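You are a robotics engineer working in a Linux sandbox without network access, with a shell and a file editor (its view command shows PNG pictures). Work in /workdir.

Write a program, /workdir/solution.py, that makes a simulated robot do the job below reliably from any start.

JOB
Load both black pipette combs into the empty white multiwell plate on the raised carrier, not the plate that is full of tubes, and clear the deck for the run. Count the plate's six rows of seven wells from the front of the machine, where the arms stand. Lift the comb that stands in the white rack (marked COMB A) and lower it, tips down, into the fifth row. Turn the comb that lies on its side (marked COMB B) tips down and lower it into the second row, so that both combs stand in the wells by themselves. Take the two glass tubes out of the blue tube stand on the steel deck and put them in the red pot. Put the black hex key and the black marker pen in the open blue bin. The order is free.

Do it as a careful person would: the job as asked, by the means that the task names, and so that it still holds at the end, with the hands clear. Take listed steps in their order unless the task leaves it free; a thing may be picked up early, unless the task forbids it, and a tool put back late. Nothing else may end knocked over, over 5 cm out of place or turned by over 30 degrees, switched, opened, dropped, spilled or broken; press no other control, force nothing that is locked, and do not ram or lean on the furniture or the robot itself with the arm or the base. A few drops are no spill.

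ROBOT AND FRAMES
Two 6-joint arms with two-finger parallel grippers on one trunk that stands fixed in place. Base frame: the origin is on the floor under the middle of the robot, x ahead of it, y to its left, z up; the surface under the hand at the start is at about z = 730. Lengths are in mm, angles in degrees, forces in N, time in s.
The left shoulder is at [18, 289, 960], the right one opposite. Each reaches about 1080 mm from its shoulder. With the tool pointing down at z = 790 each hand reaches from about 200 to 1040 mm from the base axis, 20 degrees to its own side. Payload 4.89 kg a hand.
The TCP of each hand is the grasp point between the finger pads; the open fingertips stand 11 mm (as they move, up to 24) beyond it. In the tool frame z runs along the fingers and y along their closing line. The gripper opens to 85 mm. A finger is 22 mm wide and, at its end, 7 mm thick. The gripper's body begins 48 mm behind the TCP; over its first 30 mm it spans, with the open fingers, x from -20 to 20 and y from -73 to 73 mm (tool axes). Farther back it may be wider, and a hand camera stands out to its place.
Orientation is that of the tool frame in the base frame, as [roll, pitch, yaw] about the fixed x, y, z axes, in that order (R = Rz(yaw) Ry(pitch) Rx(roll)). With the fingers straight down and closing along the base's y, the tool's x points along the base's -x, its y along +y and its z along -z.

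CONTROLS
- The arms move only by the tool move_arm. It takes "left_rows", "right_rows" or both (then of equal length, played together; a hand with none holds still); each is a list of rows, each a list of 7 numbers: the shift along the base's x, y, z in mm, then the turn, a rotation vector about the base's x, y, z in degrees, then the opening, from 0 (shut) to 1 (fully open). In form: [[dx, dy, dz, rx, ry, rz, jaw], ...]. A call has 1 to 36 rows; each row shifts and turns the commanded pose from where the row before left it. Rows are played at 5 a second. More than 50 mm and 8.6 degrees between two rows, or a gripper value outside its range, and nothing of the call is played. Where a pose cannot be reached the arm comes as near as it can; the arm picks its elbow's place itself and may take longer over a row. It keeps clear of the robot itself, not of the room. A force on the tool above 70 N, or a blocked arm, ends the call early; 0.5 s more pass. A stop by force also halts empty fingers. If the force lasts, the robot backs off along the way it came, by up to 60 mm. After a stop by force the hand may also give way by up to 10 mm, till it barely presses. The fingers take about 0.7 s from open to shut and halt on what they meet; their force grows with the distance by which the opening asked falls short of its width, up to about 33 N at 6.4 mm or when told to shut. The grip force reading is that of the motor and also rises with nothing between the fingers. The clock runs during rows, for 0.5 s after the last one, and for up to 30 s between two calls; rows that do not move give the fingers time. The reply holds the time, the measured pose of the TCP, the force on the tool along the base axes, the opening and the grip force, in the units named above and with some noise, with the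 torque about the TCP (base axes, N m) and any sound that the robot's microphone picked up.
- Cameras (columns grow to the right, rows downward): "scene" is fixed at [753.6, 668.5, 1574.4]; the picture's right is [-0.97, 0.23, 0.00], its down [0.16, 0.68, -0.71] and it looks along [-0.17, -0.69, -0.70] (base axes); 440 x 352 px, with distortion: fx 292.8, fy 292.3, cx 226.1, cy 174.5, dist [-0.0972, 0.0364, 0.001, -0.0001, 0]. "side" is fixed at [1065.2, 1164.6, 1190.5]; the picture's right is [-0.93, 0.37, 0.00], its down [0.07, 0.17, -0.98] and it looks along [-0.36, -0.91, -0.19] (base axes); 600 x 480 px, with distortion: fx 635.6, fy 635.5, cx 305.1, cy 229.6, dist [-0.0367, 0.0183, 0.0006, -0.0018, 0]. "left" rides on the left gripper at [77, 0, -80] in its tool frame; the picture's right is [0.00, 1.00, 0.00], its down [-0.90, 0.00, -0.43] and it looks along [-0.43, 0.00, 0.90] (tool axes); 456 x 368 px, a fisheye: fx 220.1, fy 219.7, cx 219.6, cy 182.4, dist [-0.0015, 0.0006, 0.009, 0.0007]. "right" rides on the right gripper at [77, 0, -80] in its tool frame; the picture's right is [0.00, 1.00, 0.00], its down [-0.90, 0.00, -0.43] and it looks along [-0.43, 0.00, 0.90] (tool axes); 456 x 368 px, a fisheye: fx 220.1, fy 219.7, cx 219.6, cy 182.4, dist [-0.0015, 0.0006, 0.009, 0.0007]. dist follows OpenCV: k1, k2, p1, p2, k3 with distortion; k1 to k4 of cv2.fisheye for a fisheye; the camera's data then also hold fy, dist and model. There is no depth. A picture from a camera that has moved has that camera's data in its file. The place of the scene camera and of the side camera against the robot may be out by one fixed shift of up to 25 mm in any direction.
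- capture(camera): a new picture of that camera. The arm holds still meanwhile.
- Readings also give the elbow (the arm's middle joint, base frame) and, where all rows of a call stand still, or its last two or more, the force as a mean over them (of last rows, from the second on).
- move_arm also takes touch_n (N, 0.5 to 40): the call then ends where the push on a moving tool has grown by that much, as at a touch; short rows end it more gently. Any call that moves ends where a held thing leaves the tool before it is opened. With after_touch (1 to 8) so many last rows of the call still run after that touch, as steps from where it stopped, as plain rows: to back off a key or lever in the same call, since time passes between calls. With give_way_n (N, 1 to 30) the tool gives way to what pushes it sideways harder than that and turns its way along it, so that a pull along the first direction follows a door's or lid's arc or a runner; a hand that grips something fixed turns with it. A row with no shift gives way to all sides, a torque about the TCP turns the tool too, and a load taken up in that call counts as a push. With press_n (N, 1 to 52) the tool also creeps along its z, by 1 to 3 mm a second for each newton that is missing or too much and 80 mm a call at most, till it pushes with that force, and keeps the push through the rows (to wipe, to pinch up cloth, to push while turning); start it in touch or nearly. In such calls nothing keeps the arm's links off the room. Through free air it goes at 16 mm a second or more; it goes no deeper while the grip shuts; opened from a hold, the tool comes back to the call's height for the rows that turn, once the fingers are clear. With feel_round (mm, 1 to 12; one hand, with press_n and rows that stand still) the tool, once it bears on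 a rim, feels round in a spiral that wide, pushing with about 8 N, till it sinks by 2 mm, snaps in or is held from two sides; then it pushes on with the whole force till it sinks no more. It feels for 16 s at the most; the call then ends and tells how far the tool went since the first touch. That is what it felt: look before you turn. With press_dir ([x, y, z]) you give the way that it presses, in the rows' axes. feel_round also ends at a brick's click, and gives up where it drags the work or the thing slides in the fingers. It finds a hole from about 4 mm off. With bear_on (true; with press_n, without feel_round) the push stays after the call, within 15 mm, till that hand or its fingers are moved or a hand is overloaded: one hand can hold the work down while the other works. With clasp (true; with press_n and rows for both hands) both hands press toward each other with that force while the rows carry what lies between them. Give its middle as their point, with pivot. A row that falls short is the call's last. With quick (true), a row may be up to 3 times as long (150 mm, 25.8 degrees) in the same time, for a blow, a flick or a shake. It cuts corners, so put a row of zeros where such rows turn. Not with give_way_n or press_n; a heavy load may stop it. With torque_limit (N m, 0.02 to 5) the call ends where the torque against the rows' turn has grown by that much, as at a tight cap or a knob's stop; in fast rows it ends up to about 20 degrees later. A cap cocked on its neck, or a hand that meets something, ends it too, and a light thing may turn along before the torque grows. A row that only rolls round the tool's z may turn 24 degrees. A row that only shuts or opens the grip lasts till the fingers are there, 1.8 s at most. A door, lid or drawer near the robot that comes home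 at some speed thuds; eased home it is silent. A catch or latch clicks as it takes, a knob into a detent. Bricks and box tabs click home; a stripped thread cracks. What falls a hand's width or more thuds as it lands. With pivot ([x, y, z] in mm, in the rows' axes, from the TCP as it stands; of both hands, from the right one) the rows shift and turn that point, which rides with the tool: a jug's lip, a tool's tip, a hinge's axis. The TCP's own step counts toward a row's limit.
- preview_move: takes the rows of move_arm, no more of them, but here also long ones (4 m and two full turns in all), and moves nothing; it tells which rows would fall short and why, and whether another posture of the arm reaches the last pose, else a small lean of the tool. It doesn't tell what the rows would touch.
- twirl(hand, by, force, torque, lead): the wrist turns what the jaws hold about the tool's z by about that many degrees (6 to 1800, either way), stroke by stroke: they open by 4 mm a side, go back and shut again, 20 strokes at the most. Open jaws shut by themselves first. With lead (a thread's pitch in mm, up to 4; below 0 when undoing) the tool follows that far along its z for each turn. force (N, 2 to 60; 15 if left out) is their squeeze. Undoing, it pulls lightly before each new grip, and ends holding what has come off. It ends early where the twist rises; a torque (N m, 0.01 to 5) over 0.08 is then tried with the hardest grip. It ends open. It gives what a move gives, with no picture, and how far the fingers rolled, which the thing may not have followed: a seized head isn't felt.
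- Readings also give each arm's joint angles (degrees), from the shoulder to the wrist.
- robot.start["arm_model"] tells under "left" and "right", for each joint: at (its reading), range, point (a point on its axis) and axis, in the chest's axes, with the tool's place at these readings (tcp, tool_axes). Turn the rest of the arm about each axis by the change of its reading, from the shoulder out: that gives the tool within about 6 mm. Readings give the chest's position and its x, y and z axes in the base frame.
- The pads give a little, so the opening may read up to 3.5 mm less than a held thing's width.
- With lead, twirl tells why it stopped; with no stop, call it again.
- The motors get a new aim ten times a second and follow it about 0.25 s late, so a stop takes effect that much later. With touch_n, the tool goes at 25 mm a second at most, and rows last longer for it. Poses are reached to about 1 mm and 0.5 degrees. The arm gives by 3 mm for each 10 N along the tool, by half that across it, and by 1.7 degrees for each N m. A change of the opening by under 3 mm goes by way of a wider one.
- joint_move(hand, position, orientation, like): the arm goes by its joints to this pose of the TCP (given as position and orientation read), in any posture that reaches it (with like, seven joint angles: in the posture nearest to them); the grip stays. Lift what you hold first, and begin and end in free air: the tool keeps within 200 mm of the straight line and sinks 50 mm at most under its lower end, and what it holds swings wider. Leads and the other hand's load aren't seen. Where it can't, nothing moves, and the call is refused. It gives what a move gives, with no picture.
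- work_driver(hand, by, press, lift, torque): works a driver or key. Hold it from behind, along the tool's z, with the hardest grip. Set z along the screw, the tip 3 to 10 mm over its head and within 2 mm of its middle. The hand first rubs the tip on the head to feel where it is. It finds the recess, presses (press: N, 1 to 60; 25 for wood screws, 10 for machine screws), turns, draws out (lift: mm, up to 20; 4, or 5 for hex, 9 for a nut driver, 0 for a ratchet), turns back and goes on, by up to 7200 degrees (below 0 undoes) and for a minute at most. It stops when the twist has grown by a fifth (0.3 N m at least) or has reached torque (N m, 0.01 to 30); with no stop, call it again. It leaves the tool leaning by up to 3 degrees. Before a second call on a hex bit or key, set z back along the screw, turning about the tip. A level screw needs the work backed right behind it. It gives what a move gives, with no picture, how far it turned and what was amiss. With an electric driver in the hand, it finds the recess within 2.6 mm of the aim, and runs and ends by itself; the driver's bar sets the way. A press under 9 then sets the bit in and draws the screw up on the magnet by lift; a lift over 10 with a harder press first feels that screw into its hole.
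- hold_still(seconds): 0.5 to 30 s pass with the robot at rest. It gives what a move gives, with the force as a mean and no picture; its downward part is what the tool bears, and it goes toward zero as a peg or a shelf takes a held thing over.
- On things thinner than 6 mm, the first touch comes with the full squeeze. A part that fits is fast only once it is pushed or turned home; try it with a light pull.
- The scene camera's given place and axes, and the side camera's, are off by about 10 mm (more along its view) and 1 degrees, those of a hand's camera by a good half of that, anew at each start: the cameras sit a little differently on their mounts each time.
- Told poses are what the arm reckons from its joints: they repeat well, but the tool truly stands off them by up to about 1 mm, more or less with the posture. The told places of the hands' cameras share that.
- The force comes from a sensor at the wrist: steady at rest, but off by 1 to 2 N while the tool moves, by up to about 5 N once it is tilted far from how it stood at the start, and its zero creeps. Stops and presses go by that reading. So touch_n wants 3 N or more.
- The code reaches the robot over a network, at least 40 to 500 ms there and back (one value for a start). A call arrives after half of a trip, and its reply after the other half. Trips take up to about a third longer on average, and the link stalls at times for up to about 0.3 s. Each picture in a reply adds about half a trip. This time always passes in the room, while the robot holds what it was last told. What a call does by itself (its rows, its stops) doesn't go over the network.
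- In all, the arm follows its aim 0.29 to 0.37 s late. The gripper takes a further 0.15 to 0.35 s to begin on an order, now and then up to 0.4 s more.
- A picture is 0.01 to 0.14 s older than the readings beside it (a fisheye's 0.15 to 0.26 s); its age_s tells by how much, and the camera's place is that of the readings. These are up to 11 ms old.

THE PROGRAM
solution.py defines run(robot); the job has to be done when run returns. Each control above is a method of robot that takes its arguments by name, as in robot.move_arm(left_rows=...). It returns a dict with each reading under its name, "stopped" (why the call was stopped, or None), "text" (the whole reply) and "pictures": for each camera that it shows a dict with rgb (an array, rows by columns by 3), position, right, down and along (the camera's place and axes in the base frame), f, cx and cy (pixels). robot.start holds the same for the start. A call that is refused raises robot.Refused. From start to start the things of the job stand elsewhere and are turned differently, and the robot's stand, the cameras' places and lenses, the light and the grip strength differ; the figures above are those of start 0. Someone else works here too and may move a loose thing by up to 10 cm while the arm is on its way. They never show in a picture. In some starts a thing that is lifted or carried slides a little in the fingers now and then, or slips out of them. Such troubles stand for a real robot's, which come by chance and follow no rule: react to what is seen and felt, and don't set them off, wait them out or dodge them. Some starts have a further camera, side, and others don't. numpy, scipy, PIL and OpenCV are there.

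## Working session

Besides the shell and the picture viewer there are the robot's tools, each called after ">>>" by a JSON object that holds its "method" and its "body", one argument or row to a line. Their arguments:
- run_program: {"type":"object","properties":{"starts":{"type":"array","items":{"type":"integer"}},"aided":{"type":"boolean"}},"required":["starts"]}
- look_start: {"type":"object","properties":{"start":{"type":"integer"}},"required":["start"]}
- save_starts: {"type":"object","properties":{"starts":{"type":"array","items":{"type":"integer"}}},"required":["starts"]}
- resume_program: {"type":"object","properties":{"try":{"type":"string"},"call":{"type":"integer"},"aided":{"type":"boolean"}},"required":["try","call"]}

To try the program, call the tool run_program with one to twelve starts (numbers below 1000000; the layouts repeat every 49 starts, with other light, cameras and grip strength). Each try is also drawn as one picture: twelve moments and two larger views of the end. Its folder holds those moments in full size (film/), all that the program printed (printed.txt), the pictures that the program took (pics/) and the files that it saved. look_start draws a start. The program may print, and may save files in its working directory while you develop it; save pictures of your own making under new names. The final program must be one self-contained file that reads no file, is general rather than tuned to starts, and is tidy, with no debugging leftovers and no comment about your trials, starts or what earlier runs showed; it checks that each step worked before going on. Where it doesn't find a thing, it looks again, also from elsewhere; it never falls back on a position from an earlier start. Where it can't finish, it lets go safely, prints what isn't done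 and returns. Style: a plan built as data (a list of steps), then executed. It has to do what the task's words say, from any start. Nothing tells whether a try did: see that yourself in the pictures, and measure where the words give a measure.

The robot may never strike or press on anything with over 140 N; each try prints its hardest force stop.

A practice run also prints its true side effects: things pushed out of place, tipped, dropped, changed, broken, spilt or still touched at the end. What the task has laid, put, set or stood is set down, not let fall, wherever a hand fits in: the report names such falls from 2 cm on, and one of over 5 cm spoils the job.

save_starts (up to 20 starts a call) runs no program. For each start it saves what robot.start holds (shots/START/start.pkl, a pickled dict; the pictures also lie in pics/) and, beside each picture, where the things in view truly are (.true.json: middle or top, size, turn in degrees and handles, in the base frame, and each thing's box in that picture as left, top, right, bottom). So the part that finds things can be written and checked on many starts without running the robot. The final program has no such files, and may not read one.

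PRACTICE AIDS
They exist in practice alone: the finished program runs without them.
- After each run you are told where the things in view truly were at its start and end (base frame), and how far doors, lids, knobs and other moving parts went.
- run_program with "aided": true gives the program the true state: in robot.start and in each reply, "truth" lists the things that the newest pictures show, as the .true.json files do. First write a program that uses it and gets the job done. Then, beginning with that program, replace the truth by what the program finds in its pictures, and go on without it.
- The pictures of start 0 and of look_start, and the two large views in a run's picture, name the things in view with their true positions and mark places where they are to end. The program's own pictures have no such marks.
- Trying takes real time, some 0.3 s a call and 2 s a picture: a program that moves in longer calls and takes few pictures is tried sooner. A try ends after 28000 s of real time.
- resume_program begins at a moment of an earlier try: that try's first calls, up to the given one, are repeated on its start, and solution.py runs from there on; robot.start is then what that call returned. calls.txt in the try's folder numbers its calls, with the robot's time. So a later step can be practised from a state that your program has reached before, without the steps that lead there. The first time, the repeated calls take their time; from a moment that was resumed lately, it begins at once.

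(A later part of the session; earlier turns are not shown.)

>>> {"method": "run_program", "body": {
  "starts": [318,319,320,321,322,323,324,325,326,327]
}}

```text
start 318: the program ran to its end; ended at 645 s after 222 calls; force stops 0; side effects: none; picture: runs/045_start318/film.png
truly, at the start (base frame, mm): pipette comb middle [550.0, 390.0, 815.0], turned -90.0 degrees; left plate fifth row top [826.0, -133.0, 964.0], turned -90.0 degrees; pipette comb middle [815.0, 141.0, 751.0], turned -82.0 degrees; left plate second row top [735.0, -133.0, 964.0], turned -90.0 degrees; glass tube middle [550.0, -186.0, 788.0], turned -90.0 degrees; reject pot middle [337.0, -217.0, 773.0], turned 4.0 degrees; glass tube middle [550.0, -258.0, 788.0], turned -90.0 degrees; hex key middle [423.0, 35.0, 732.0], turned 3.0 degrees; parts bin middle [342.0, 209.0, 792.0], turned 140.0 degrees; marker pen middle [355.0, -63.0, 739.0], turned -29.0 degrees; glass tube middle [705.0, -300.0, 955.0], turned -90.0 degrees; glass tube middle [705.0, -328.0, 955.0], turned -90.0 degrees; glass tube middle [705.0, -357.0, 955.0], turned -90.0 degrees; glass tube middle [736.0, -300.0, 955.0], turned -90.0 degrees; glass tube middle [736.0, -329.0, 955.0], turned -90.0 degrees; glass tube middle [705.0, -385.0, 955.0], turned -90.0 degrees
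truly, at the end (base frame, mm): pipette comb middle [844.0, -133.0, 1043.0], turned -90.0 degrees; pipette comb middle [753.0, -133.0, 1043.0], turned -90.0 degrees; left plate second row top [736.0, -133.0, 964.0], turned -90.0 degrees; glass tube middle [361.0, -215.0, 778.0], turned -119.0 degrees; reject pot middle [337.0, -217.0, 773.0], turned 4.0 degrees; glass tube middle [313.0, -218.0, 778.0], turned -118.0 degrees; hex key middle [332.0, 226.0, 736.0], turned 50.0 degrees; parts bin middle [342.0, 209.0, 792.0], turned 140.0 degrees; marker pen middle [364.0, 224.0, 742.0], turned 51.0 degrees; spray bottle trigger middle [536.0, 852.0, 955.0], turned to -0.0 degrees (shut 0.0, open 20.0)
truly, parts that move: plate carrier turns from 0 (shut) to 180 (open) degrees: 0 at the start, 0 to 0 on the way, -0 at the end; spray bottle trigger turns from 0 (shut) to 20 (open) degrees: -0 at the start, -0 to -0 on the way, -0 at the end; black feed screw turns from 0 (shut) to 360 (open) degrees: -0 at the start, -0 to -0 on the way, -0 at the end; digital scale tare button slides from 0 (shut) to 2 (open) mm: -0 at the start, -0 to -0 on the way, -0 at the end; middle left machine door turns from 0 (shut) to 100 (open) degrees: 0 at the start, 0 to 0 on the way, 0 at the end; lift column slides from 0 (shut) to 120 (open) mm: -0 at the start, -0 to -0 on the way, -0 at the end; far left machine door turns from 0 (shut) to 100 (open) degrees: 0 at the start, 0 to 0 on the way, 0 at the end
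done: find the empty plate
done: find the rack
done: survey the deck
done: first tube into the pot
done: second tube into the pot
hex key into the bin: the key slipped out of the fingers
done: hex key into the bin
marker pen into the bin: the fingers missed the pen
done: marker pen into the bin
done: comb A into the fifth row
done: comb B into the second row
done: comb A still in its row
done: left hand clear
done: right hand clear
the job is done

start 319: the program ran to its end; ended at 620 s after 210 calls; force stops 0; side effects: none; picture: runs/045_start319/film.png
truly, at the start (base frame, mm): pipette comb middle [600.0, 290.0, 815.0], turned -90.0 degrees; left plate fifth row top [876.0, -233.0, 964.0], turned -90.0 degrees; pipette comb middle [865.0, 41.0, 751.0], turned -82.0 degrees; left plate second row top [786.0, -233.0, 964.0], turned -90.0 degrees; glass tube middle [600.0, -286.0, 788.0], turned -90.0 degrees; reject pot middle [461.0, -272.0, 773.0], turned 152.0 degrees; glass tube middle [600.0, -358.0, 788.0], turned -90.0 degrees; hex key middle [649.0, -116.0, 732.0], turned -59.0 degrees; parts bin middle [425.0, 119.0, 792.0], turned -16.0 degrees; marker pen middle [336.0, -132.0, 739.0], turned -69.0 degrees; glass tube middle [755.0, -400.0, 955.0], turned -90.0 degrees; glass tube middle [755.0, -428.0, 955.0], turned -90.0 degrees; glass tube middle [755.0, -457.0, 955.0], turned -90.0 degrees; glass tube middle [786.0, -400.0, 955.0], turned -90.0 degrees; glass tube middle [755.0, -485.0, 955.0], turned -90.0 degrees; glass tube middle [786.0, -428.0, 955.0], turned -90.0 degrees
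truly, at the end (base frame, mm): pipette comb middle [894.0, -233.0, 1043.0], turned -90.0 degrees; left plate fifth row top [877.0, -233.0, 964.0], turned -90.0 degrees; pipette comb middle [803.0, -233.0, 1043.0], turned -90.0 degrees; left plate second row top [786.0, -233.0, 964.0], turned -90.0 degrees; glass tube middle [484.0, -274.0, 778.0], turned -119.0 degrees; reject pot middle [461.0, -272.0, 773.0], turned 152.0 degrees; glass tube middle [437.0, -271.0, 778.0], turned -118.0 degrees; hex key middle [414.0, 139.0, 736.0], turned 74.0 degrees; parts bin middle [425.0, 119.0, 792.0], turned -16.0 degrees; marker pen middle [425.0, 116.0, 748.0], turned 73.0 degrees
truly, parts that move: spray bottle trigger turns from 0 (shut) to 20 (open) degrees: -0 at the start, -0 to -0 on the way, -0 at the end; plate carrier turns from 0 (shut) to 180 (open) degrees: 0 at the start, 0 to 0 on the way, -0 at the end; black feed screw turns from 0 (shut) to 360 (open) degrees: -0 at the start, -0 to -0 on the way, -0 at the end; digital scale tare button slides from 0 (shut) to 2 (open) mm: -0 at the start, -0 to -0 on the way, -0 at the end; lift column slides from 0 (shut) to 120 (open) mm: -0 at the start, -0 to -0 on the way, -0 at the end; far left machine door turns from 0 (shut) to 100 (open) degrees: 0 at the start, 0 to 0 on the way, 0 at the end; middle left machine door turns from 0 (shut) to 100 (open) degrees: 0 at the start, 0 to 0 on the way, 0 at the end
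done: find the empty plate
done: find the rack
done: survey the deck
done: first tube into the pot
done: second tube into the pot
hex key into the bin: the fingers missed the key
done: hex key into the bin
done: marker pen into the bin
done: comb A into the fifth row
done: comb B into the second row
done: comb A still in its row
done: left hand clear
done: right hand clear
the job is done

start 320: the program ran to its end; ended at 556 s after 187 calls; force stops 0; side effects: none; picture: runs/045_start320/film.png
truly, at the start (base frame, mm): pipette comb middle [600.0, 340.0, 815.0], turned -90.0 degrees; left plate fifth row top [876.0, -183.0, 964.0], turned -90.0 degrees; pipette comb middle [865.0, 91.0, 751.0], turned -82.0 degrees; left plate second row top [785.0, -183.0, 964.0], turned -90.0 degrees; glass tube middle [600.0, -236.0, 788.0], turned -90.0 degrees; reject pot middle [441.0, -483.0, 773.0], turned 170.0 degrees; glass tube middle [600.0, -308.0, 788.0], turned -90.0 degrees; hex key middle [621.0, -83.0, 732.0], turned -142.0 degrees; parts bin middle [393.0, 91.0, 792.0], turned 173.0 degrees; marker pen middle [317.0, -116.0, 739.0], turned 103.0 degrees; glass tube middle [755.0, -350.0, 955.0], turned -90.0 degrees; glass tube middle [755.0, -378.0, 955.0], turned -90.0 degrees; glass tube middle [755.0, -407.0, 955.0], turned -90.0 degrees; glass tube middle [786.0, -350.0, 955.0], turned -90.0 degrees; glass tube middle [755.0, -435.0, 955.0], turned -90.0 degrees; glass tube middle [786.0, -379.0, 955.0], turned -90.0 degrees
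truly, at the end (base frame, mm): pipette comb middle [894.0, -183.0, 1043.0], turned -90.0 degrees; left plate fifth row top [877.0, -183.0, 964.0], turned -90.0 degrees; pipette comb middle [803.0, -183.0, 1043.0], turned -90.0 degrees; left plate second row top [786.0, -183.0, 964.0], turned -90.0 degrees; glass tube middle [417.0, -482.0, 777.0], turned -128.0 degrees; reject pot middle [441.0, -483.0, 773.0], turned 170.0 degrees; glass tube middle [464.0, -485.0, 778.0], turned -119.0 degrees; hex key middle [341.0, 89.0, 736.0], turned 57.0 degrees; parts bin middle [393.0, 91.0, 792.0], turned 173.0 degrees; marker pen middle [390.0, 80.0, 743.0], turned -96.0 degrees
truly, parts that move: spray bottle trigger turns from 0 (shut) to 20 (open) degrees: -0 at the start, -0 to -0 on the way, -0 at the end; plate carrier turns from 0 (shut) to 180 (open) degrees: 0 at the start, 0 to 0 on the way, -0 at the end; black feed screw turns from 0 (shut) to 360 (open) degrees: -0 at the start, -0 to -0 on the way, -0 at the end; digital scale tare button slides from 0 (shut) to 2 (open) mm: -0 at the start, -0 to -0 on the way, -0 at the end; reset button slides from 0 (shut) to 4 (open) mm: -0 at the start, -0 to -0 on the way, -0 at the end; lift column slides from 0 (shut) to 120 (open) mm: -0 at the start, -0 to -0 on the way, -0 at the end; middle left machine door turns from 0 (shut) to 100 (open) degrees: 0 at the start, 0 to 0 on the way, 0 at the end; far left machine door turns from 0 (shut) to 100 (open) degrees: 0 at the start, 0 to 0 on the way, 0 at the end
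done: find the empty plate
done: find the rack
done: survey the deck
done: first tube into the pot
done: second tube into the pot
hex key into the bin: the key slipped out of the fingers
done: hex key into the bin
done: marker pen into the bin
done: comb A into the fifth row
done: comb B into the second row
done: comb A still in its row
done: left hand clear
done: right hand clear
the job is done

start 321: the program ran to its end; ended at 699 s after 228 calls; force stops 0; side effects: none; picture: runs/045_start321/film.png
truly, at the start (base frame, mm): pipette comb middle [650.0, 290.0, 815.0], turned -90.0 degrees; left plate fifth row top [926.0, -233.0, 964.0], turned -90.0 degrees; pipette comb middle [915.0, 41.0, 751.0], turned -82.0 degrees; left plate second row top [836.0, -233.0, 964.0], turned -90.0 degrees; glass tube middle [650.0, -286.0, 788.0], turned -90.0 degrees; reject pot middle [517.0, -476.0, 773.0], turned -3.0 degrees; glass tube middle [650.0, -358.0, 788.0], turned -90.0 degrees; hex key middle [468.0, -277.0, 732.0], turned -55.0 degrees; parts bin middle [451.0, 126.0, 792.0], turned 51.0 degrees; marker pen middle [404.0, -166.0, 739.0], turned 143.0 degrees
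truly, at the end (base frame, mm): pipette comb middle [944.0, -233.0, 1043.0], turned -90.0 degrees; left plate fifth row top [927.0, -233.0, 964.0], turned -90.0 degrees; pipette comb middle [853.0, -233.0, 1043.0], turned -90.0 degrees; left plate second row top [836.0, -233.0, 964.0], turned -90.0 degrees; glass tube middle [541.0, -476.0, 777.0], turned -89.0 degrees; reject pot middle [517.0, -476.0, 773.0], turned -3.0 degrees; glass tube middle [493.0, -475.0, 778.0], turned -118.0 degrees; hex key middle [450.0, 105.0, 736.0], turned 139.0 degrees; parts bin middle [451.0, 126.0, 792.0], turned 51.0 degrees; marker pen middle [454.0, 125.0, 748.0], turned 140.0 degrees
truly, parts that move: spray bottle trigger turns from 0 (shut) to 20 (open) degrees: -0 at the start, -0 to -0 on the way, -0 at the end; plate carrier turns from 0 (shut) to 180 (open) degrees: 0 at the start, 0 to 0 on the way, -0 at the end; digital scale tare button slides from 0 (shut) to 2 (open) mm: -0 at the start, -0 to -0 on the way, -0 at the end; black feed screw turns from 0 (shut) to 360 (open) degrees: -0 at the start, -0 to -0 on the way, -0 at the end; reset button slides from 0 (shut) to 4 (open) mm: -0 at the start, -0 to -0 on the way, -0 at the end; lift column slides from 0 (shut) to 120 (open) mm: -0 at the start, -0 to -0 on the way, -0 at the end
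done: find the empty plate
done: find the rack
done: survey the deck
done: first tube into the pot
done: second tube into the pot
done: hex key into the bin
done: marker pen into the bin
done: comb A into the fifth row
comb B into the second row: the fingers met something on the way
comb B into the second row: the comb B slipped out of the fingers
done: comb B into the second row
done: comb A still in its row
done: left hand clear
done: right hand clear
the job is done

start 322: the program ran to its end; ended at 614 s after 204 calls; force stops 0; side effects: none; picture: runs/045_start322/film.png
truly, at the start (base frame, mm): pipette comb middle [600.0, 290.0, 815.0], turned -90.0 degrees; left plate fifth row top [876.0, -233.0, 964.0], turned -90.0 degrees; pipette comb middle [865.0, 41.0, 751.0], turned -82.0 degrees; left plate second row top [786.0, -233.0, 964.0], turned -90.0 degrees; glass tube middle [600.0, -286.0, 788.0], turned -90.0 degrees; reject pot middle [341.0, -557.0, 773.0], turned 144.0 degrees; glass tube middle [600.0, -358.0, 788.0], turned -90.0 degrees; hex key middle [489.0, -287.0, 732.0], turned 5.0 degrees; parts bin middle [409.0, 123.0, 792.0], turned 107.0 degrees; marker pen middle [428.0, -34.0, 739.0], turned -25.0 degrees; glass tube middle [755.0, -400.0, 955.0], turned -90.0 degrees; glass tube middle [755.0, -428.0, 955.0], turned -90.0 degrees; glass tube middle [755.0, -457.0, 955.0], turned -90.0 degrees; glass tube middle [786.0, -400.0, 955.0], turned -90.0 degrees; glass tube middle [755.0, -485.0, 955.0], turned -90.0 degrees; glass tube middle [786.0, -428.0, 955.0], turned -90.0 degrees
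truly, at the end (base frame, mm): pipette comb middle [894.0, -233.0, 1043.0], turned -90.0 degrees; left plate fifth row top [877.0, -233.0, 964.0], turned -90.0 degrees; pipette comb middle [803.0, -233.0, 1043.0], turned -90.0 degrees; left plate second row top [786.0, -233.0, 964.0], turned -90.0 degrees; glass tube middle [318.0, -554.0, 777.0], turned -120.0 degrees; reject pot middle [341.0, -557.0, 773.0], turned 144.0 degrees; glass tube middle [365.0, -561.0, 778.0], turned -119.0 degrees; hex key middle [433.0, 109.0, 736.0], turned -173.0 degrees; parts bin middle [409.0, 123.0, 792.0], turned 107.0 degrees; marker pen middle [419.0, 125.0, 746.0], turned 17.0 degrees
truly, parts that move: spray bottle trigger turns from 0 (shut) to 20 (open) degrees: -0 at the start, -0 to -0 on the way, -0 at the end; plate carrier turns from 0 (shut) to 180 (open) degrees: 0 at the start, 0 to 0 on the way, -0 at the end; digital scale tare button slides from 0 (shut) to 2 (open) mm: -0 at the start, -0 to -0 on the way, -0 at the end; black feed screw turns from 0 (shut) to 360 (open) degrees: -0 at the start, -0 to -0 on the way, -0 at the end; feed button slides from 0 (shut) to 4 (open) mm: -0 at the start, -0 to -0 on the way, -0 at the end; main switch turns from 0 (shut) to 90 (open) degrees: 90 at the start, 90 to 90 on the way, 90 at the end; reset button slides from 0 (shut) to 4 (open) mm: -0 at the start, -0 to -0 on the way, -0 at the end; lift column slides from 0 (shut) to 120 (open) mm: -0 at the start, -0 to -0 on the way, -0 at the end
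done: find the empty plate
done: find the rack
done: survey the deck
done: first tube into the pot
done: second tube into the pot
hex key into the bin: the fingers missed the key
hex key into the bin: the key slipped out of the fingers
done: hex key into the bin
done: marker pen into the bin
done: comb A into the fifth row
comb B into the second row: the comb B slipped out of the fingers
done: comb B into the second row
done: comb A still in its row
done: left hand clear
done: right hand clear
the job is done

start 323: the program ran to its end; ended at 559 s after 200 calls; force stops 0; side effects: none; picture: runs/045_start323/film.png
truly, at the start (base frame, mm): pipette comb middle [600.0, 340.0, 815.0], turned -90.0 degrees; left plate fifth row top [876.0, -183.0, 964.0], turned -90.0 degrees; pipette comb middle [865.0, 91.0, 751.0], turned -82.0 degrees; left plate second row top [785.0, -183.0, 964.0], turned -90.0 degrees; glass tube middle [600.0, -236.0, 788.0], turned -90.0 degrees; reject pot middle [401.0, -381.0, 773.0], turned 16.0 degrees; glass tube middle [600.0, -308.0, 788.0], turned -90.0 degrees; hex key middle [512.0, -8.0, 732.0], turned 97.0 degrees; parts bin middle [410.0, 200.0, 792.0], turned 0.0 degrees; marker pen middle [454.0, -151.0, 739.0], turned -124.0 degrees; glass tube middle [755.0, -350.0, 955.0], turned -90.0 degrees; glass tube middle [755.0, -378.0, 955.0], turned -90.0 degrees; glass tube middle [755.0, -407.0, 955.0], turned -90.0 degrees; glass tube middle [786.0, -350.0, 955.0], turned -90.0 degrees; glass tube middle [786.0, -379.0, 955.0], turned -90.0 degrees; multiwell plate middle [831.0, -183.0, 989.0], turned -90.0 degrees
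truly, at the end (base frame, mm): pipette comb middle [894.0, -183.0, 1043.0], turned -90.0 degrees; pipette comb middle [803.0, -183.0, 1043.0], turned -90.0 degrees; left plate second row top [786.0, -183.0, 964.0], turned -90.0 degrees; glass tube middle [378.0, -378.0, 778.0], turned -117.0 degrees; reject pot middle [401.0, -381.0, 773.0], turned 16.0 degrees; glass tube middle [425.0, -385.0, 778.0], turned -118.0 degrees; hex key middle [392.0, 214.0, 736.0], turned 89.0 degrees; parts bin middle [410.0, 200.0, 792.0], turned 0.0 degrees; marker pen middle [418.0, 196.0, 743.0], turned 91.0 degrees; spray bottle trigger middle [586.0, 802.0, 955.0], turned to -0.0 degrees (shut 0.0, open 20.0)
truly, parts that move: plate carrier turns from 0 (shut) to 180 (open) degrees: 0 at the start, 0 to 0 on the way, -0 at the end; spray bottle trigger turns from 0 (shut) to 20 (open) degrees: -0 at the start, -0 to -0 on the way, -0 at the end; black feed screw turns from 0 (shut) to 360 (open) degrees: -0 at the start, -0 to -0 on the way, -0 at the end; digital scale tare button slides from 0 (shut) to 2 (open) mm: -0 at the start, -0 to -0 on the way, -0 at the end; lift column slides from 0 (shut) to 120 (open) mm: -0 at the start, -0 to -0 on the way, -0 at the end
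done: find the empty plate
done: find the rack
done: survey the deck
done: first tube into the pot
done: second tube into the pot
done: hex key into the bin
marker pen into the bin: the pen slipped out of the fingers
marker pen into the bin: the pen slipped out of the fingers
done: marker pen into the bin
done: comb A into the fifth row
done: comb B into the second row
done: comb A still in its row
done: left hand clear
done: right hand clear
the job is done

start 324: the program ran to its end; ended at 711 s after 223 calls; force stops 0; side effects: none; picture: runs/045_start324/film.png
truly, at the start (base frame, mm): pipette comb middle [550.0, 290.0, 815.0], turned -90.0 degrees; left plate fifth row top [826.0, -233.0, 964.0], turned -90.0 degrees; pipette comb middle [815.0, 41.0, 751.0], turned -82.0 degrees; left plate second row top [736.0, -233.0, 964.0], turned -90.0 degrees; glass tube middle [550.0, -286.0, 788.0], turned -90.0 degrees; reject pot middle [506.0, -551.0, 773.0], turned -63.0 degrees; glass tube middle [550.0, -358.0, 788.0], turned -90.0 degrees; hex key middle [430.0, -54.0, 732.0], turned -3.0 degrees; parts bin middle [360.0, 150.0, 792.0], turned 0.0 degrees; marker pen middle [302.0, -107.0, 739.0], turned -43.0 degrees; glass tube middle [705.0, -400.0, 955.0], turned -90.0 degrees; glass tube middle [705.0, -428.0, 955.0], turned -90.0 degrees; glass tube middle [736.0, -400.0, 955.0], turned -90.0 degrees; glass tube middle [705.0, -457.0, 955.0], turned -90.0 degrees; multiwell plate middle [781.0, -233.0, 989.0], turned -90.0 degrees; glass tube middle [736.0, -428.0, 955.0], turned -90.0 degrees
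truly, at the end (base frame, mm): pipette comb middle [844.0, -233.0, 1043.0], turned -90.0 degrees; pipette comb middle [753.0, -233.0, 1043.0], turned -90.0 degrees; left plate second row top [736.0, -233.0, 964.0], turned -90.0 degrees; glass tube middle [530.0, -553.0, 778.0], turned -119.0 degrees; reject pot middle [506.0, -551.0, 773.0], turned -63.0 degrees; glass tube middle [482.0, -550.0, 778.0], turned -119.0 degrees; hex key middle [343.0, 139.0, 736.0], turned 89.0 degrees; parts bin middle [360.0, 150.0, 792.0], turned 0.0 degrees; marker pen middle [371.0, 148.0, 742.0], turned 92.0 degrees; spray bottle trigger middle [536.0, 753.0, 955.0], turned to -0.0 degrees (shut 0.0, open 20.0); glass tube middle [705.0, -570.0, 955.0], turned -90.0 degrees; glass tube middle [705.0, -542.0, 955.0], turned -90.0 degrees
truly, parts that move: spray bottle trigger turns from 0 (shut) to 20 (open) degrees: -0 at the start, -0 to -0 on the way, -0 at the end; plate carrier turns from 0 (shut) to 180 (open) degrees: 0 at the start, 0 to 0 on the way, -0 at the end; black feed screw turns from 0 (shut) to 360 (open) degrees: -0 at the start, -0 to -0 on the way, -0 at the end; digital scale tare button slides from 0 (shut) to 2 (open) mm: -0 at the start, -0 to -0 on the way, -0 at the end; reset button slides from 0 (shut) to 4 (open) mm: -0 at the start, -0 to -0 on the way, -0 at the end; lift column slides from 0 (shut) to 120 (open) mm: -0 at the start, -0 to -0 on the way, -0 at the end; middle left machine door turns from 0 (shut) to 100 (open) degrees: 0 at the start, 0 to 0 on the way, 0 at the end; far left machine door turns from 0 (shut) to 100 (open) degrees: 0 at the start, 0 to 0 on the way, 0 at the end
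done: find the empty plate
done: find the rack
done: survey the deck
done: first tube into the pot
done: second tube into the pot
hex key into the bin: the fingers missed the key
done: hex key into the bin
done: marker pen into the bin
done: comb A into the fifth row
done: comb B into the second row
done: comb A still in its row
done: left hand clear
done: right hand clear
the job is done

start 325: the program ran to its end; ended at 1608 s after 271 calls; force stops 0; side effects: comb b on the floor; picture: runs/045_start325/film.png
truly, at the start (base frame, mm): pipette comb middle [600.0, 390.0, 815.0], turned -90.0 degrees; left plate fifth row top [876.0, -133.0, 964.0], turned -90.0 degrees; pipette comb middle [865.0, 141.0, 751.0], turned -82.0 degrees; left plate second row top [785.0, -133.0, 964.0], turned -90.0 degrees; glass tube middle [600.0, -186.0, 788.0], turned -90.0 degrees; reject pot middle [438.0, -213.0, 773.0], turned -150.0 degrees; glass tube middle [600.0, -258.0, 788.0], turned -90.0 degrees; hex key middle [508.0, 1.0, 732.0], turned -148.0 degrees; parts bin middle [399.0, 199.0, 792.0], turned 91.0 degrees; marker pen middle [347.0, -63.0, 739.0], turned -86.0 degrees; glass tube middle [755.0, -300.0, 955.0], turned -90.0 degrees
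truly, at the end (base frame, mm): pipette comb middle [894.0, -133.0, 1043.0], turned -90.0 degrees; left plate fifth row top [877.0, -133.0, 964.0], turned -90.0 degrees; pipette comb middle [1291.0, 1224.0, 21.0], turned 168.0 degrees; left plate second row top [786.0, -133.0, 964.0], turned -90.0 degrees; glass tube middle [414.0, -215.0, 778.0], turned -119.0 degrees; reject pot middle [438.0, -213.0, 773.0], turned -150.0 degrees; glass tube middle [462.0, -212.0, 778.0], turned -118.0 degrees; hex key middle [384.0, 215.0, 736.0], turned 0.0 degrees; parts bin middle [399.0, 199.0, 792.0], turned 91.0 degrees; marker pen middle [402.0, 165.0, 742.0], turned -178.0 degrees; spray bottle trigger middle [586.0, 852.0, 955.0], turned to -0.0 degrees (shut 0.0, open 20.0)
truly, parts that move: spray bottle trigger turns from 0 (shut) to 20 (open) degrees: -0 at the start, -0 to -0 on the way, -0 at the end; plate carrier turns from 0 (shut) to 180 (open) degrees: 0 at the start, 0 to 0 on the way, -0 at the end; black feed screw turns from 0 (shut) to 360 (open) degrees: -0 at the start, -0 to -0 on the way, -0 at the end; digital scale tare button slides from 0 (shut) to 2 (open) mm: -0 at the start, -0 to -0 on the way, -0 at the end; lift column slides from 0 (shut) to 120 (open) mm: -0 at the start, -0 to -0 on the way, -0 at the end; middle left machine door turns from 0 (shut) to 100 (open) degrees: 0 at the start, 0 to 0 on the way, 0 at the end; far left machine door turns from 0 (shut) to 100 (open) degrees: 0 at the start, 0 to 0 on the way, 0 at the end
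done: find the empty plate
done: find the rack
done: survey the deck
done: first tube into the pot
done: second tube into the pot
done: hex key into the bin
done: marker pen into the bin
done: comb A into the fifth row
comb B into the second row: the comb B slipped out of the fingers
comb B into the second row: the comb B is nowhere to be seen
comb B into the second row: the comb B is nowhere to be seen
done: comb A still in its row
done: left hand clear
done: right hand clear
not done: comb B into the second row

start 326: the program ran to its end; ended at 564 s after 192 calls; force stops 0; side effects: hex key was dropped, not set down; hex key was let fall 11 cm into its place; picture: runs/045_start326/film.png
truly, at the start (base frame, mm): pipette comb middle [650.0, 340.0, 815.0], turned -90.0 degrees; left plate fifth row top [926.0, -183.0, 964.0], turned -90.0 degrees; pipette comb middle [915.0, 91.0, 751.0], turned -82.0 degrees; left plate second row top [835.0, -183.0, 964.0], turned -90.0 degrees; glass tube middle [650.0, -236.0, 788.0], turned -90.0 degrees; reject pot middle [504.0, -514.0, 773.0], turned 85.0 degrees; glass tube middle [650.0, -308.0, 788.0], turned -90.0 degrees; hex key middle [547.0, -93.0, 732.0], turned 60.0 degrees; parts bin middle [448.0, 162.0, 792.0], turned -153.0 degrees; marker pen middle [529.0, -216.0, 739.0], turned 142.0 degrees
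truly, at the end (base frame, mm): pipette comb middle [944.0, -184.0, 1043.0], turned -90.0 degrees; pipette comb middle [853.0, -184.0, 1043.0], turned -90.0 degrees; left plate second row top [836.0, -184.0, 964.0], turned -90.0 degrees; glass tube middle [480.0, -517.0, 778.0], turned -120.0 degrees; reject pot middle [504.0, -514.0, 773.0], turned 85.0 degrees; glass tube middle [529.0, -516.0, 777.0], turned -73.0 degrees; hex key middle [404.0, 196.0, 736.0], turned -47.0 degrees; parts bin middle [448.0, 162.0, 792.0], turned -153.0 degrees; marker pen middle [452.0, 150.0, 746.0], turned -62.0 degrees; spray bottle trigger middle [636.0, 802.0, 955.0], turned to -0.0 degrees (shut 0.0, open 20.0)
truly, parts that move: spray bottle trigger turns from 0 (shut) to 20 (open) degrees: -0 at the start, -0 to -0 on the way, -0 at the end; plate carrier turns from 0 (shut) to 180 (open) degrees: 0 at the start, 0 to 0 on the way, -0 at the end; black feed screw turns from 0 (shut) to 360 (open) degrees: -0 at the start, -0 to -0 on the way, -0 at the end; digital scale tare button slides from 0 (shut) to 2 (open) mm: -0 at the start, -0 to -0 on the way, -0 at the end; reset button slides from 0 (shut) to 4 (open) mm: -0 at the start, -0 to -0 on the way, -0 at the end; main switch turns from 0 (shut) to 90 (open) degrees: 90 at the start, 90 to 90 on the way, 90 at the end; feed button slides from 0 (shut) to 4 (open) mm: -0 at the start, -0 to -0 on the way, -0 at the end; lift column slides from 0 (shut) to 120 (open) mm: -0 at the start, -0 to -0 on the way, -0 at the end
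done: find the empty plate
done: find the rack
done: survey the deck
done: first tube into the pot
done: second tube into the pot
hex key into the bin: the key slipped out of the fingers
done: hex key into the bin
done: marker pen into the bin
done: comb A into the fifth row
done: comb B into the second row
done: comb A still in its row
done: left hand clear
done: right hand clear
the job is done

start 327: the program ran to its end; ended at 659 s after 233 calls; force stops 0; side effects: none; picture: runs/045_start327/film.png
truly, at the start (base frame, mm): pipette comb middle [550.0, 340.0, 815.0], turned -90.0 degrees; left plate fifth row top [826.0, -183.0, 964.0], turned -90.0 degrees; pipette comb middle [815.0, 91.0, 751.0], turned -82.0 degrees; left plate second row top [735.0, -183.0, 964.0], turned -90.0 degrees; glass tube middle [550.0, -236.0, 788.0], turned -90.0 degrees; reject pot middle [408.0, -411.0, 773.0], turned -70.0 degrees; glass tube middle [550.0, -308.0, 788.0], turned -90.0 degrees; hex key middle [325.0, -189.0, 732.0], turned 48.0 degrees; parts bin middle [378.0, 194.0, 792.0], turned 0.0 degrees; marker pen middle [298.0, -29.0, 739.0], turned 143.0 degrees; glass tube middle [705.0, -350.0, 955.0], turned -90.0 degrees; glass tube middle [705.0, -378.0, 955.0], turned -90.0 degrees; glass tube middle [736.0, -350.0, 955.0], turned -90.0 degrees; glass tube middle [705.0, -407.0, 955.0], turned -90.0 degrees; glass tube middle [736.0, -379.0, 955.0], turned -90.0 degrees; glass tube middle [705.0, -435.0, 955.0], turned -90.0 degrees
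truly, at the end (base frame, mm): pipette comb middle [844.0, -183.0, 1043.0], turned -90.0 degrees; pipette comb middle [753.0, -183.0, 1043.0], turned -90.0 degrees; left plate second row top [736.0, -183.0, 964.0], turned -90.0 degrees; glass tube middle [384.0, -413.0, 778.0], turned -119.0 degrees; reject pot middle [408.0, -411.0, 773.0], turned -70.0 degrees; glass tube middle [432.0, -409.0, 778.0], turned -119.0 degrees; hex key middle [362.0, 181.0, 736.0], turned 89.0 degrees; parts bin middle [378.0, 194.0, 792.0], turned 0.0 degrees; marker pen middle [390.0, 191.0, 742.0], turned 92.0 degrees; spray bottle trigger middle [536.0, 802.0, 955.0], turned to -0.0 degrees (shut 0.0, open 20.0); glass tube middle [705.0, -520.0, 955.0], turned -90.0 degrees
truly, parts that move: plate carrier turns from 0 (shut) to 180 (open) degrees: 0 at the start, 0 to 0 on the way, -0 at the end; spray bottle trigger turns from 0 (shut) to 20 (open) degrees: -0 at the start, -0 to -0 on the way, -0 at the end; black feed screw turns from 0 (shut) to 360 (open) degrees: -0 at the start, -0 to -0 on the way, -0 at the end; digital scale tare button slides from 0 (shut) to 2 (open) mm: -0 at the start, -0 to -0 on the way, -0 at the end; reset button slides from 0 (shut) to 4 (open) mm: -0 at the start, -0 to -0 on the way, -0 at the end; main switch turns from 0 (shut) to 90 (open) degrees: 90 at the start, 90 to 90 on the way, 90 at the end; feed button slides from 0 (shut) to 4 (open) mm: -0 at the start, -0 to -0 on the way, -0 at the end; middle left machine door turns from 0 (shut) to 100 (open) degrees: 0 at the start, 0 to 0 on the way, 0 at the end
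done: find the empty plate
done: find the rack
done: survey the deck
done: first tube into the pot
second tube into the pot: the tube is not to be seen in the pot
second tube into the pot: the fingers missed the tube
done: second tube into the pot
done: hex key into the bin
done: marker pen into the bin
done: comb A into the fifth row
done: comb B into the second row
done: comb A still in its row
done: left hand clear
done: right hand clear
the job is done
```

```bash
cd /workdir && sed -n 355,385p solution.py; grep -n -i "left the tool\|stop" runs/045_start325/calls.txt | head -20; echo; grep -n -i "left the tool\|stop" runs/045_start326/calls.txt | head; ls runs/045_start325 runs/045_start325/film; head -3 runs/045_start325/calls.txt | cut -c1-250
```

```text
    # -- moving

    def _play(self, poses, settle=0, **options):
        """Play poses as rows. True if a touch that was asked for ended the move."""
        steps = [change(a, b) for a, b in zip([self.pose] + poses, poses)] + [np.zeros(6)] * settle
        rows = [[float(value) for value in step] + [self.opening / OPEN] for step in steps]
        for first in range(0, len(rows), 36):
            self.cell.reading = self.cell.robot.move_arm(
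                **{f"{self.side}_rows": rows[first:first + 36]}, **options)
            stopped = self.cell.reading["stopped"]
            if self.held and ("left the tool" in (stopped or "") or not self.grips(self.held.width)):
                held, self.held = self.held, None
                self.cell.lose(held.name, self.pose @ held.pose)
                raise Failed(f"the {held.name} slipped out of the fingers")
            if stopped and "left the tool" in stopped:          # a thing that was only touched, or is lost already
                reached = min(range(len(poses)), key=lambda k: sum(apart(self.pose, poses[k])), default=0)
                return self._play(poses[reached:], settle, **options)
            if stopped and "as much as was asked" in stopped:
                return True
            if stopped:
                raise Failed(stopped)
        return False

    @staticmethod
    def _eased(curve, speed):
        """Poses along curve(0..1), at most speed mm a row, with a soft start and end."""
        marks = [curve(part) for part in np.linspace(0, 1, 9)]
        distance, angle = np.max([apart(a, b) for a, b in zip(marks, marks[1:])], axis=0) * 8
        count = int(max(distance / speed, angle / min(7.5, speed / 4))) + 3
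        pace = np.minimum(np.minimum(np.arange(count), np.arange(count)[::-1]) + 0.5, 2.0)

runs/045_start325:
calls.txt
film
film.png
pics
printed.txt
solution.py

runs/045_start325/film:
00_0s.png
01_53s.png
02_79s.png
03_138s.png
04_225s.png
05_321s.png
06_407s.png
07_574s.png
08_906s.png
09_1246s.png
10_1390s.png
11_1608s.png
1 4.2 s move_arm
2 9.7 s move_arm
3 9.9 s capture
```

View /workdir/runs/045_start325/film.png

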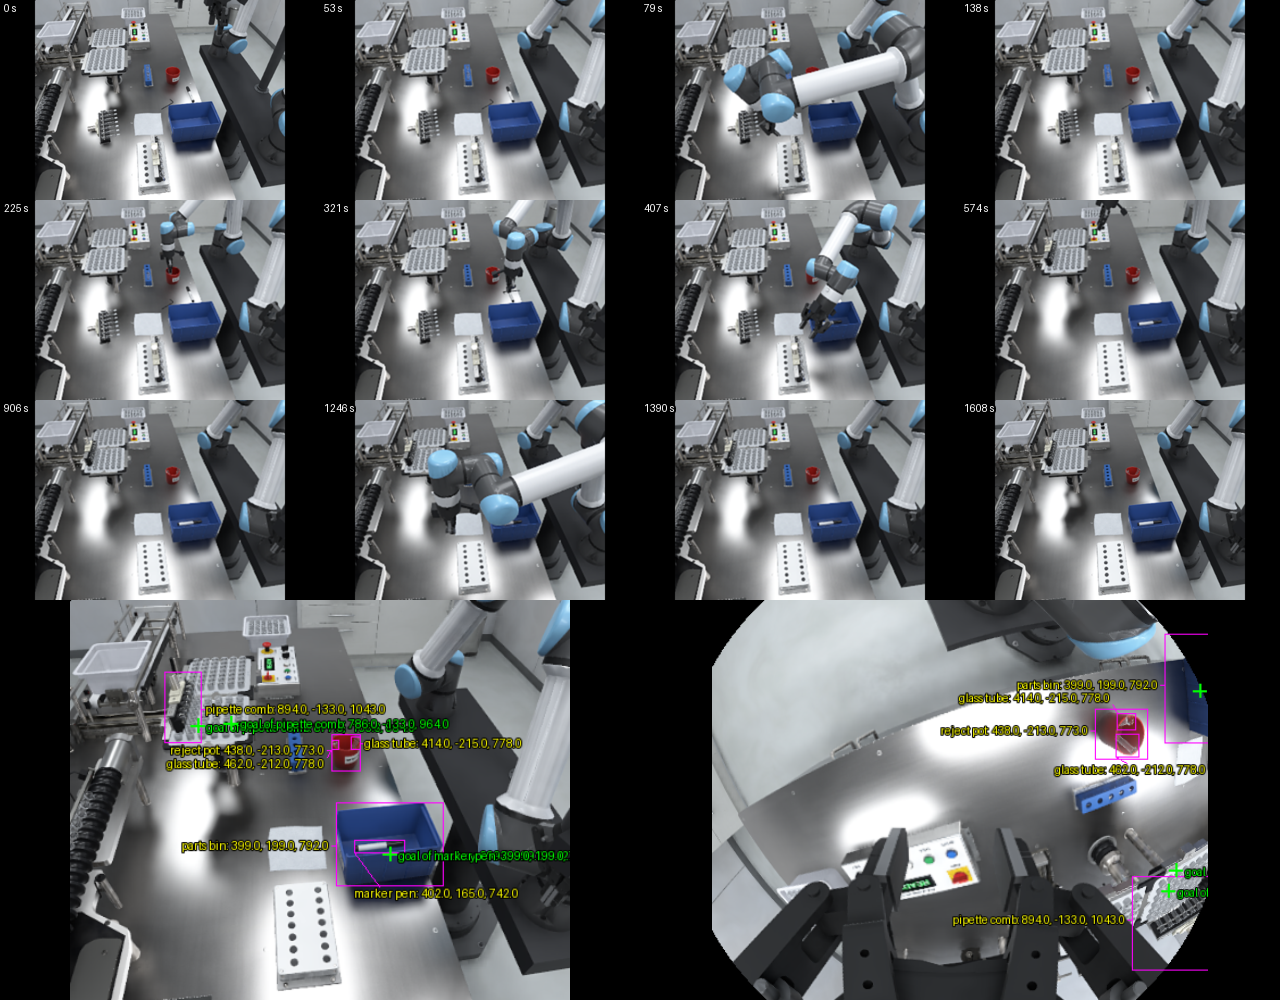

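View /workdir/runs/045_start326/film.png

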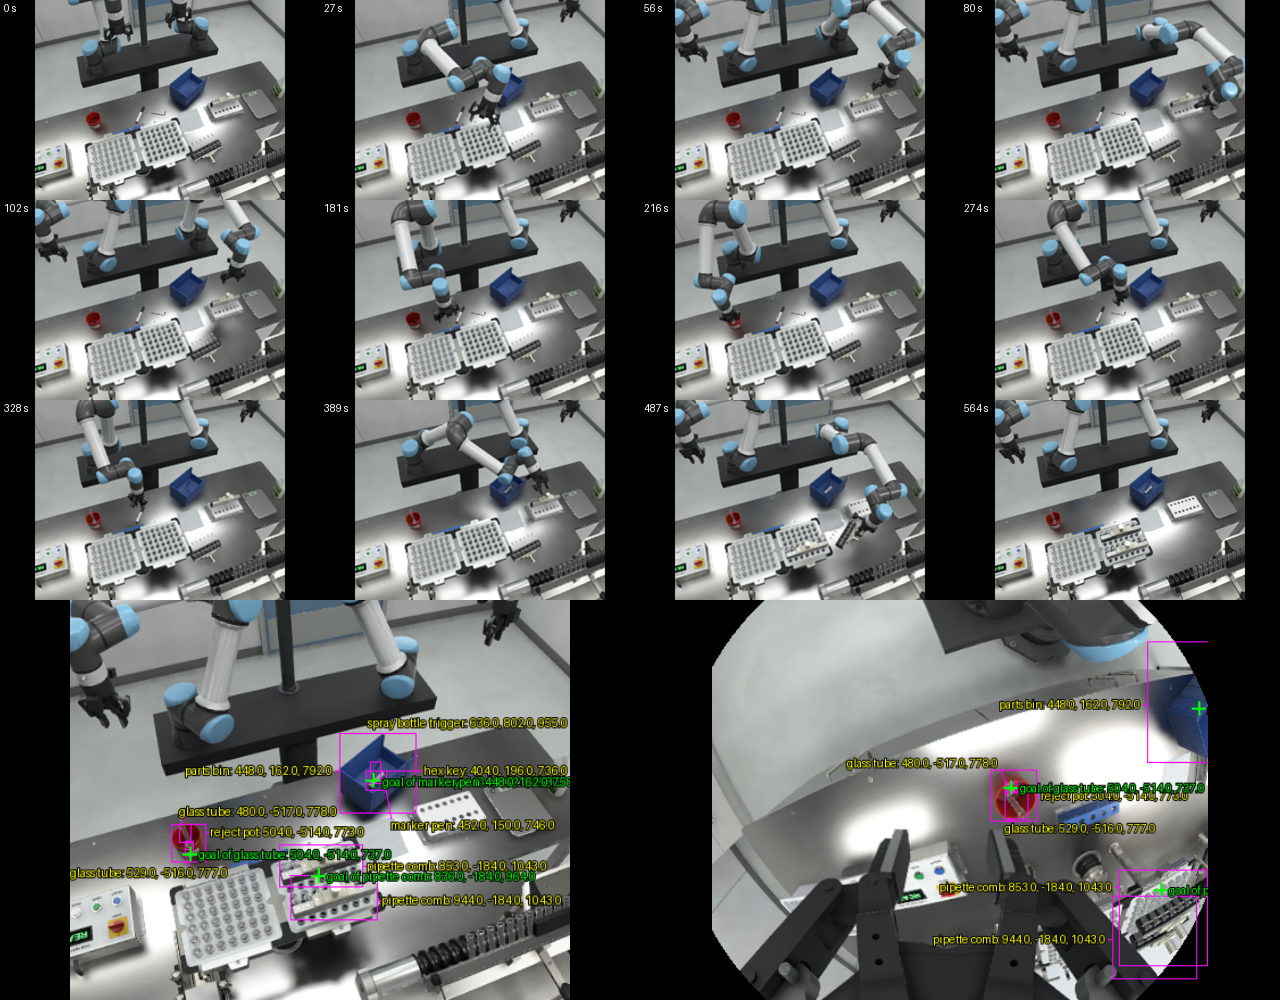

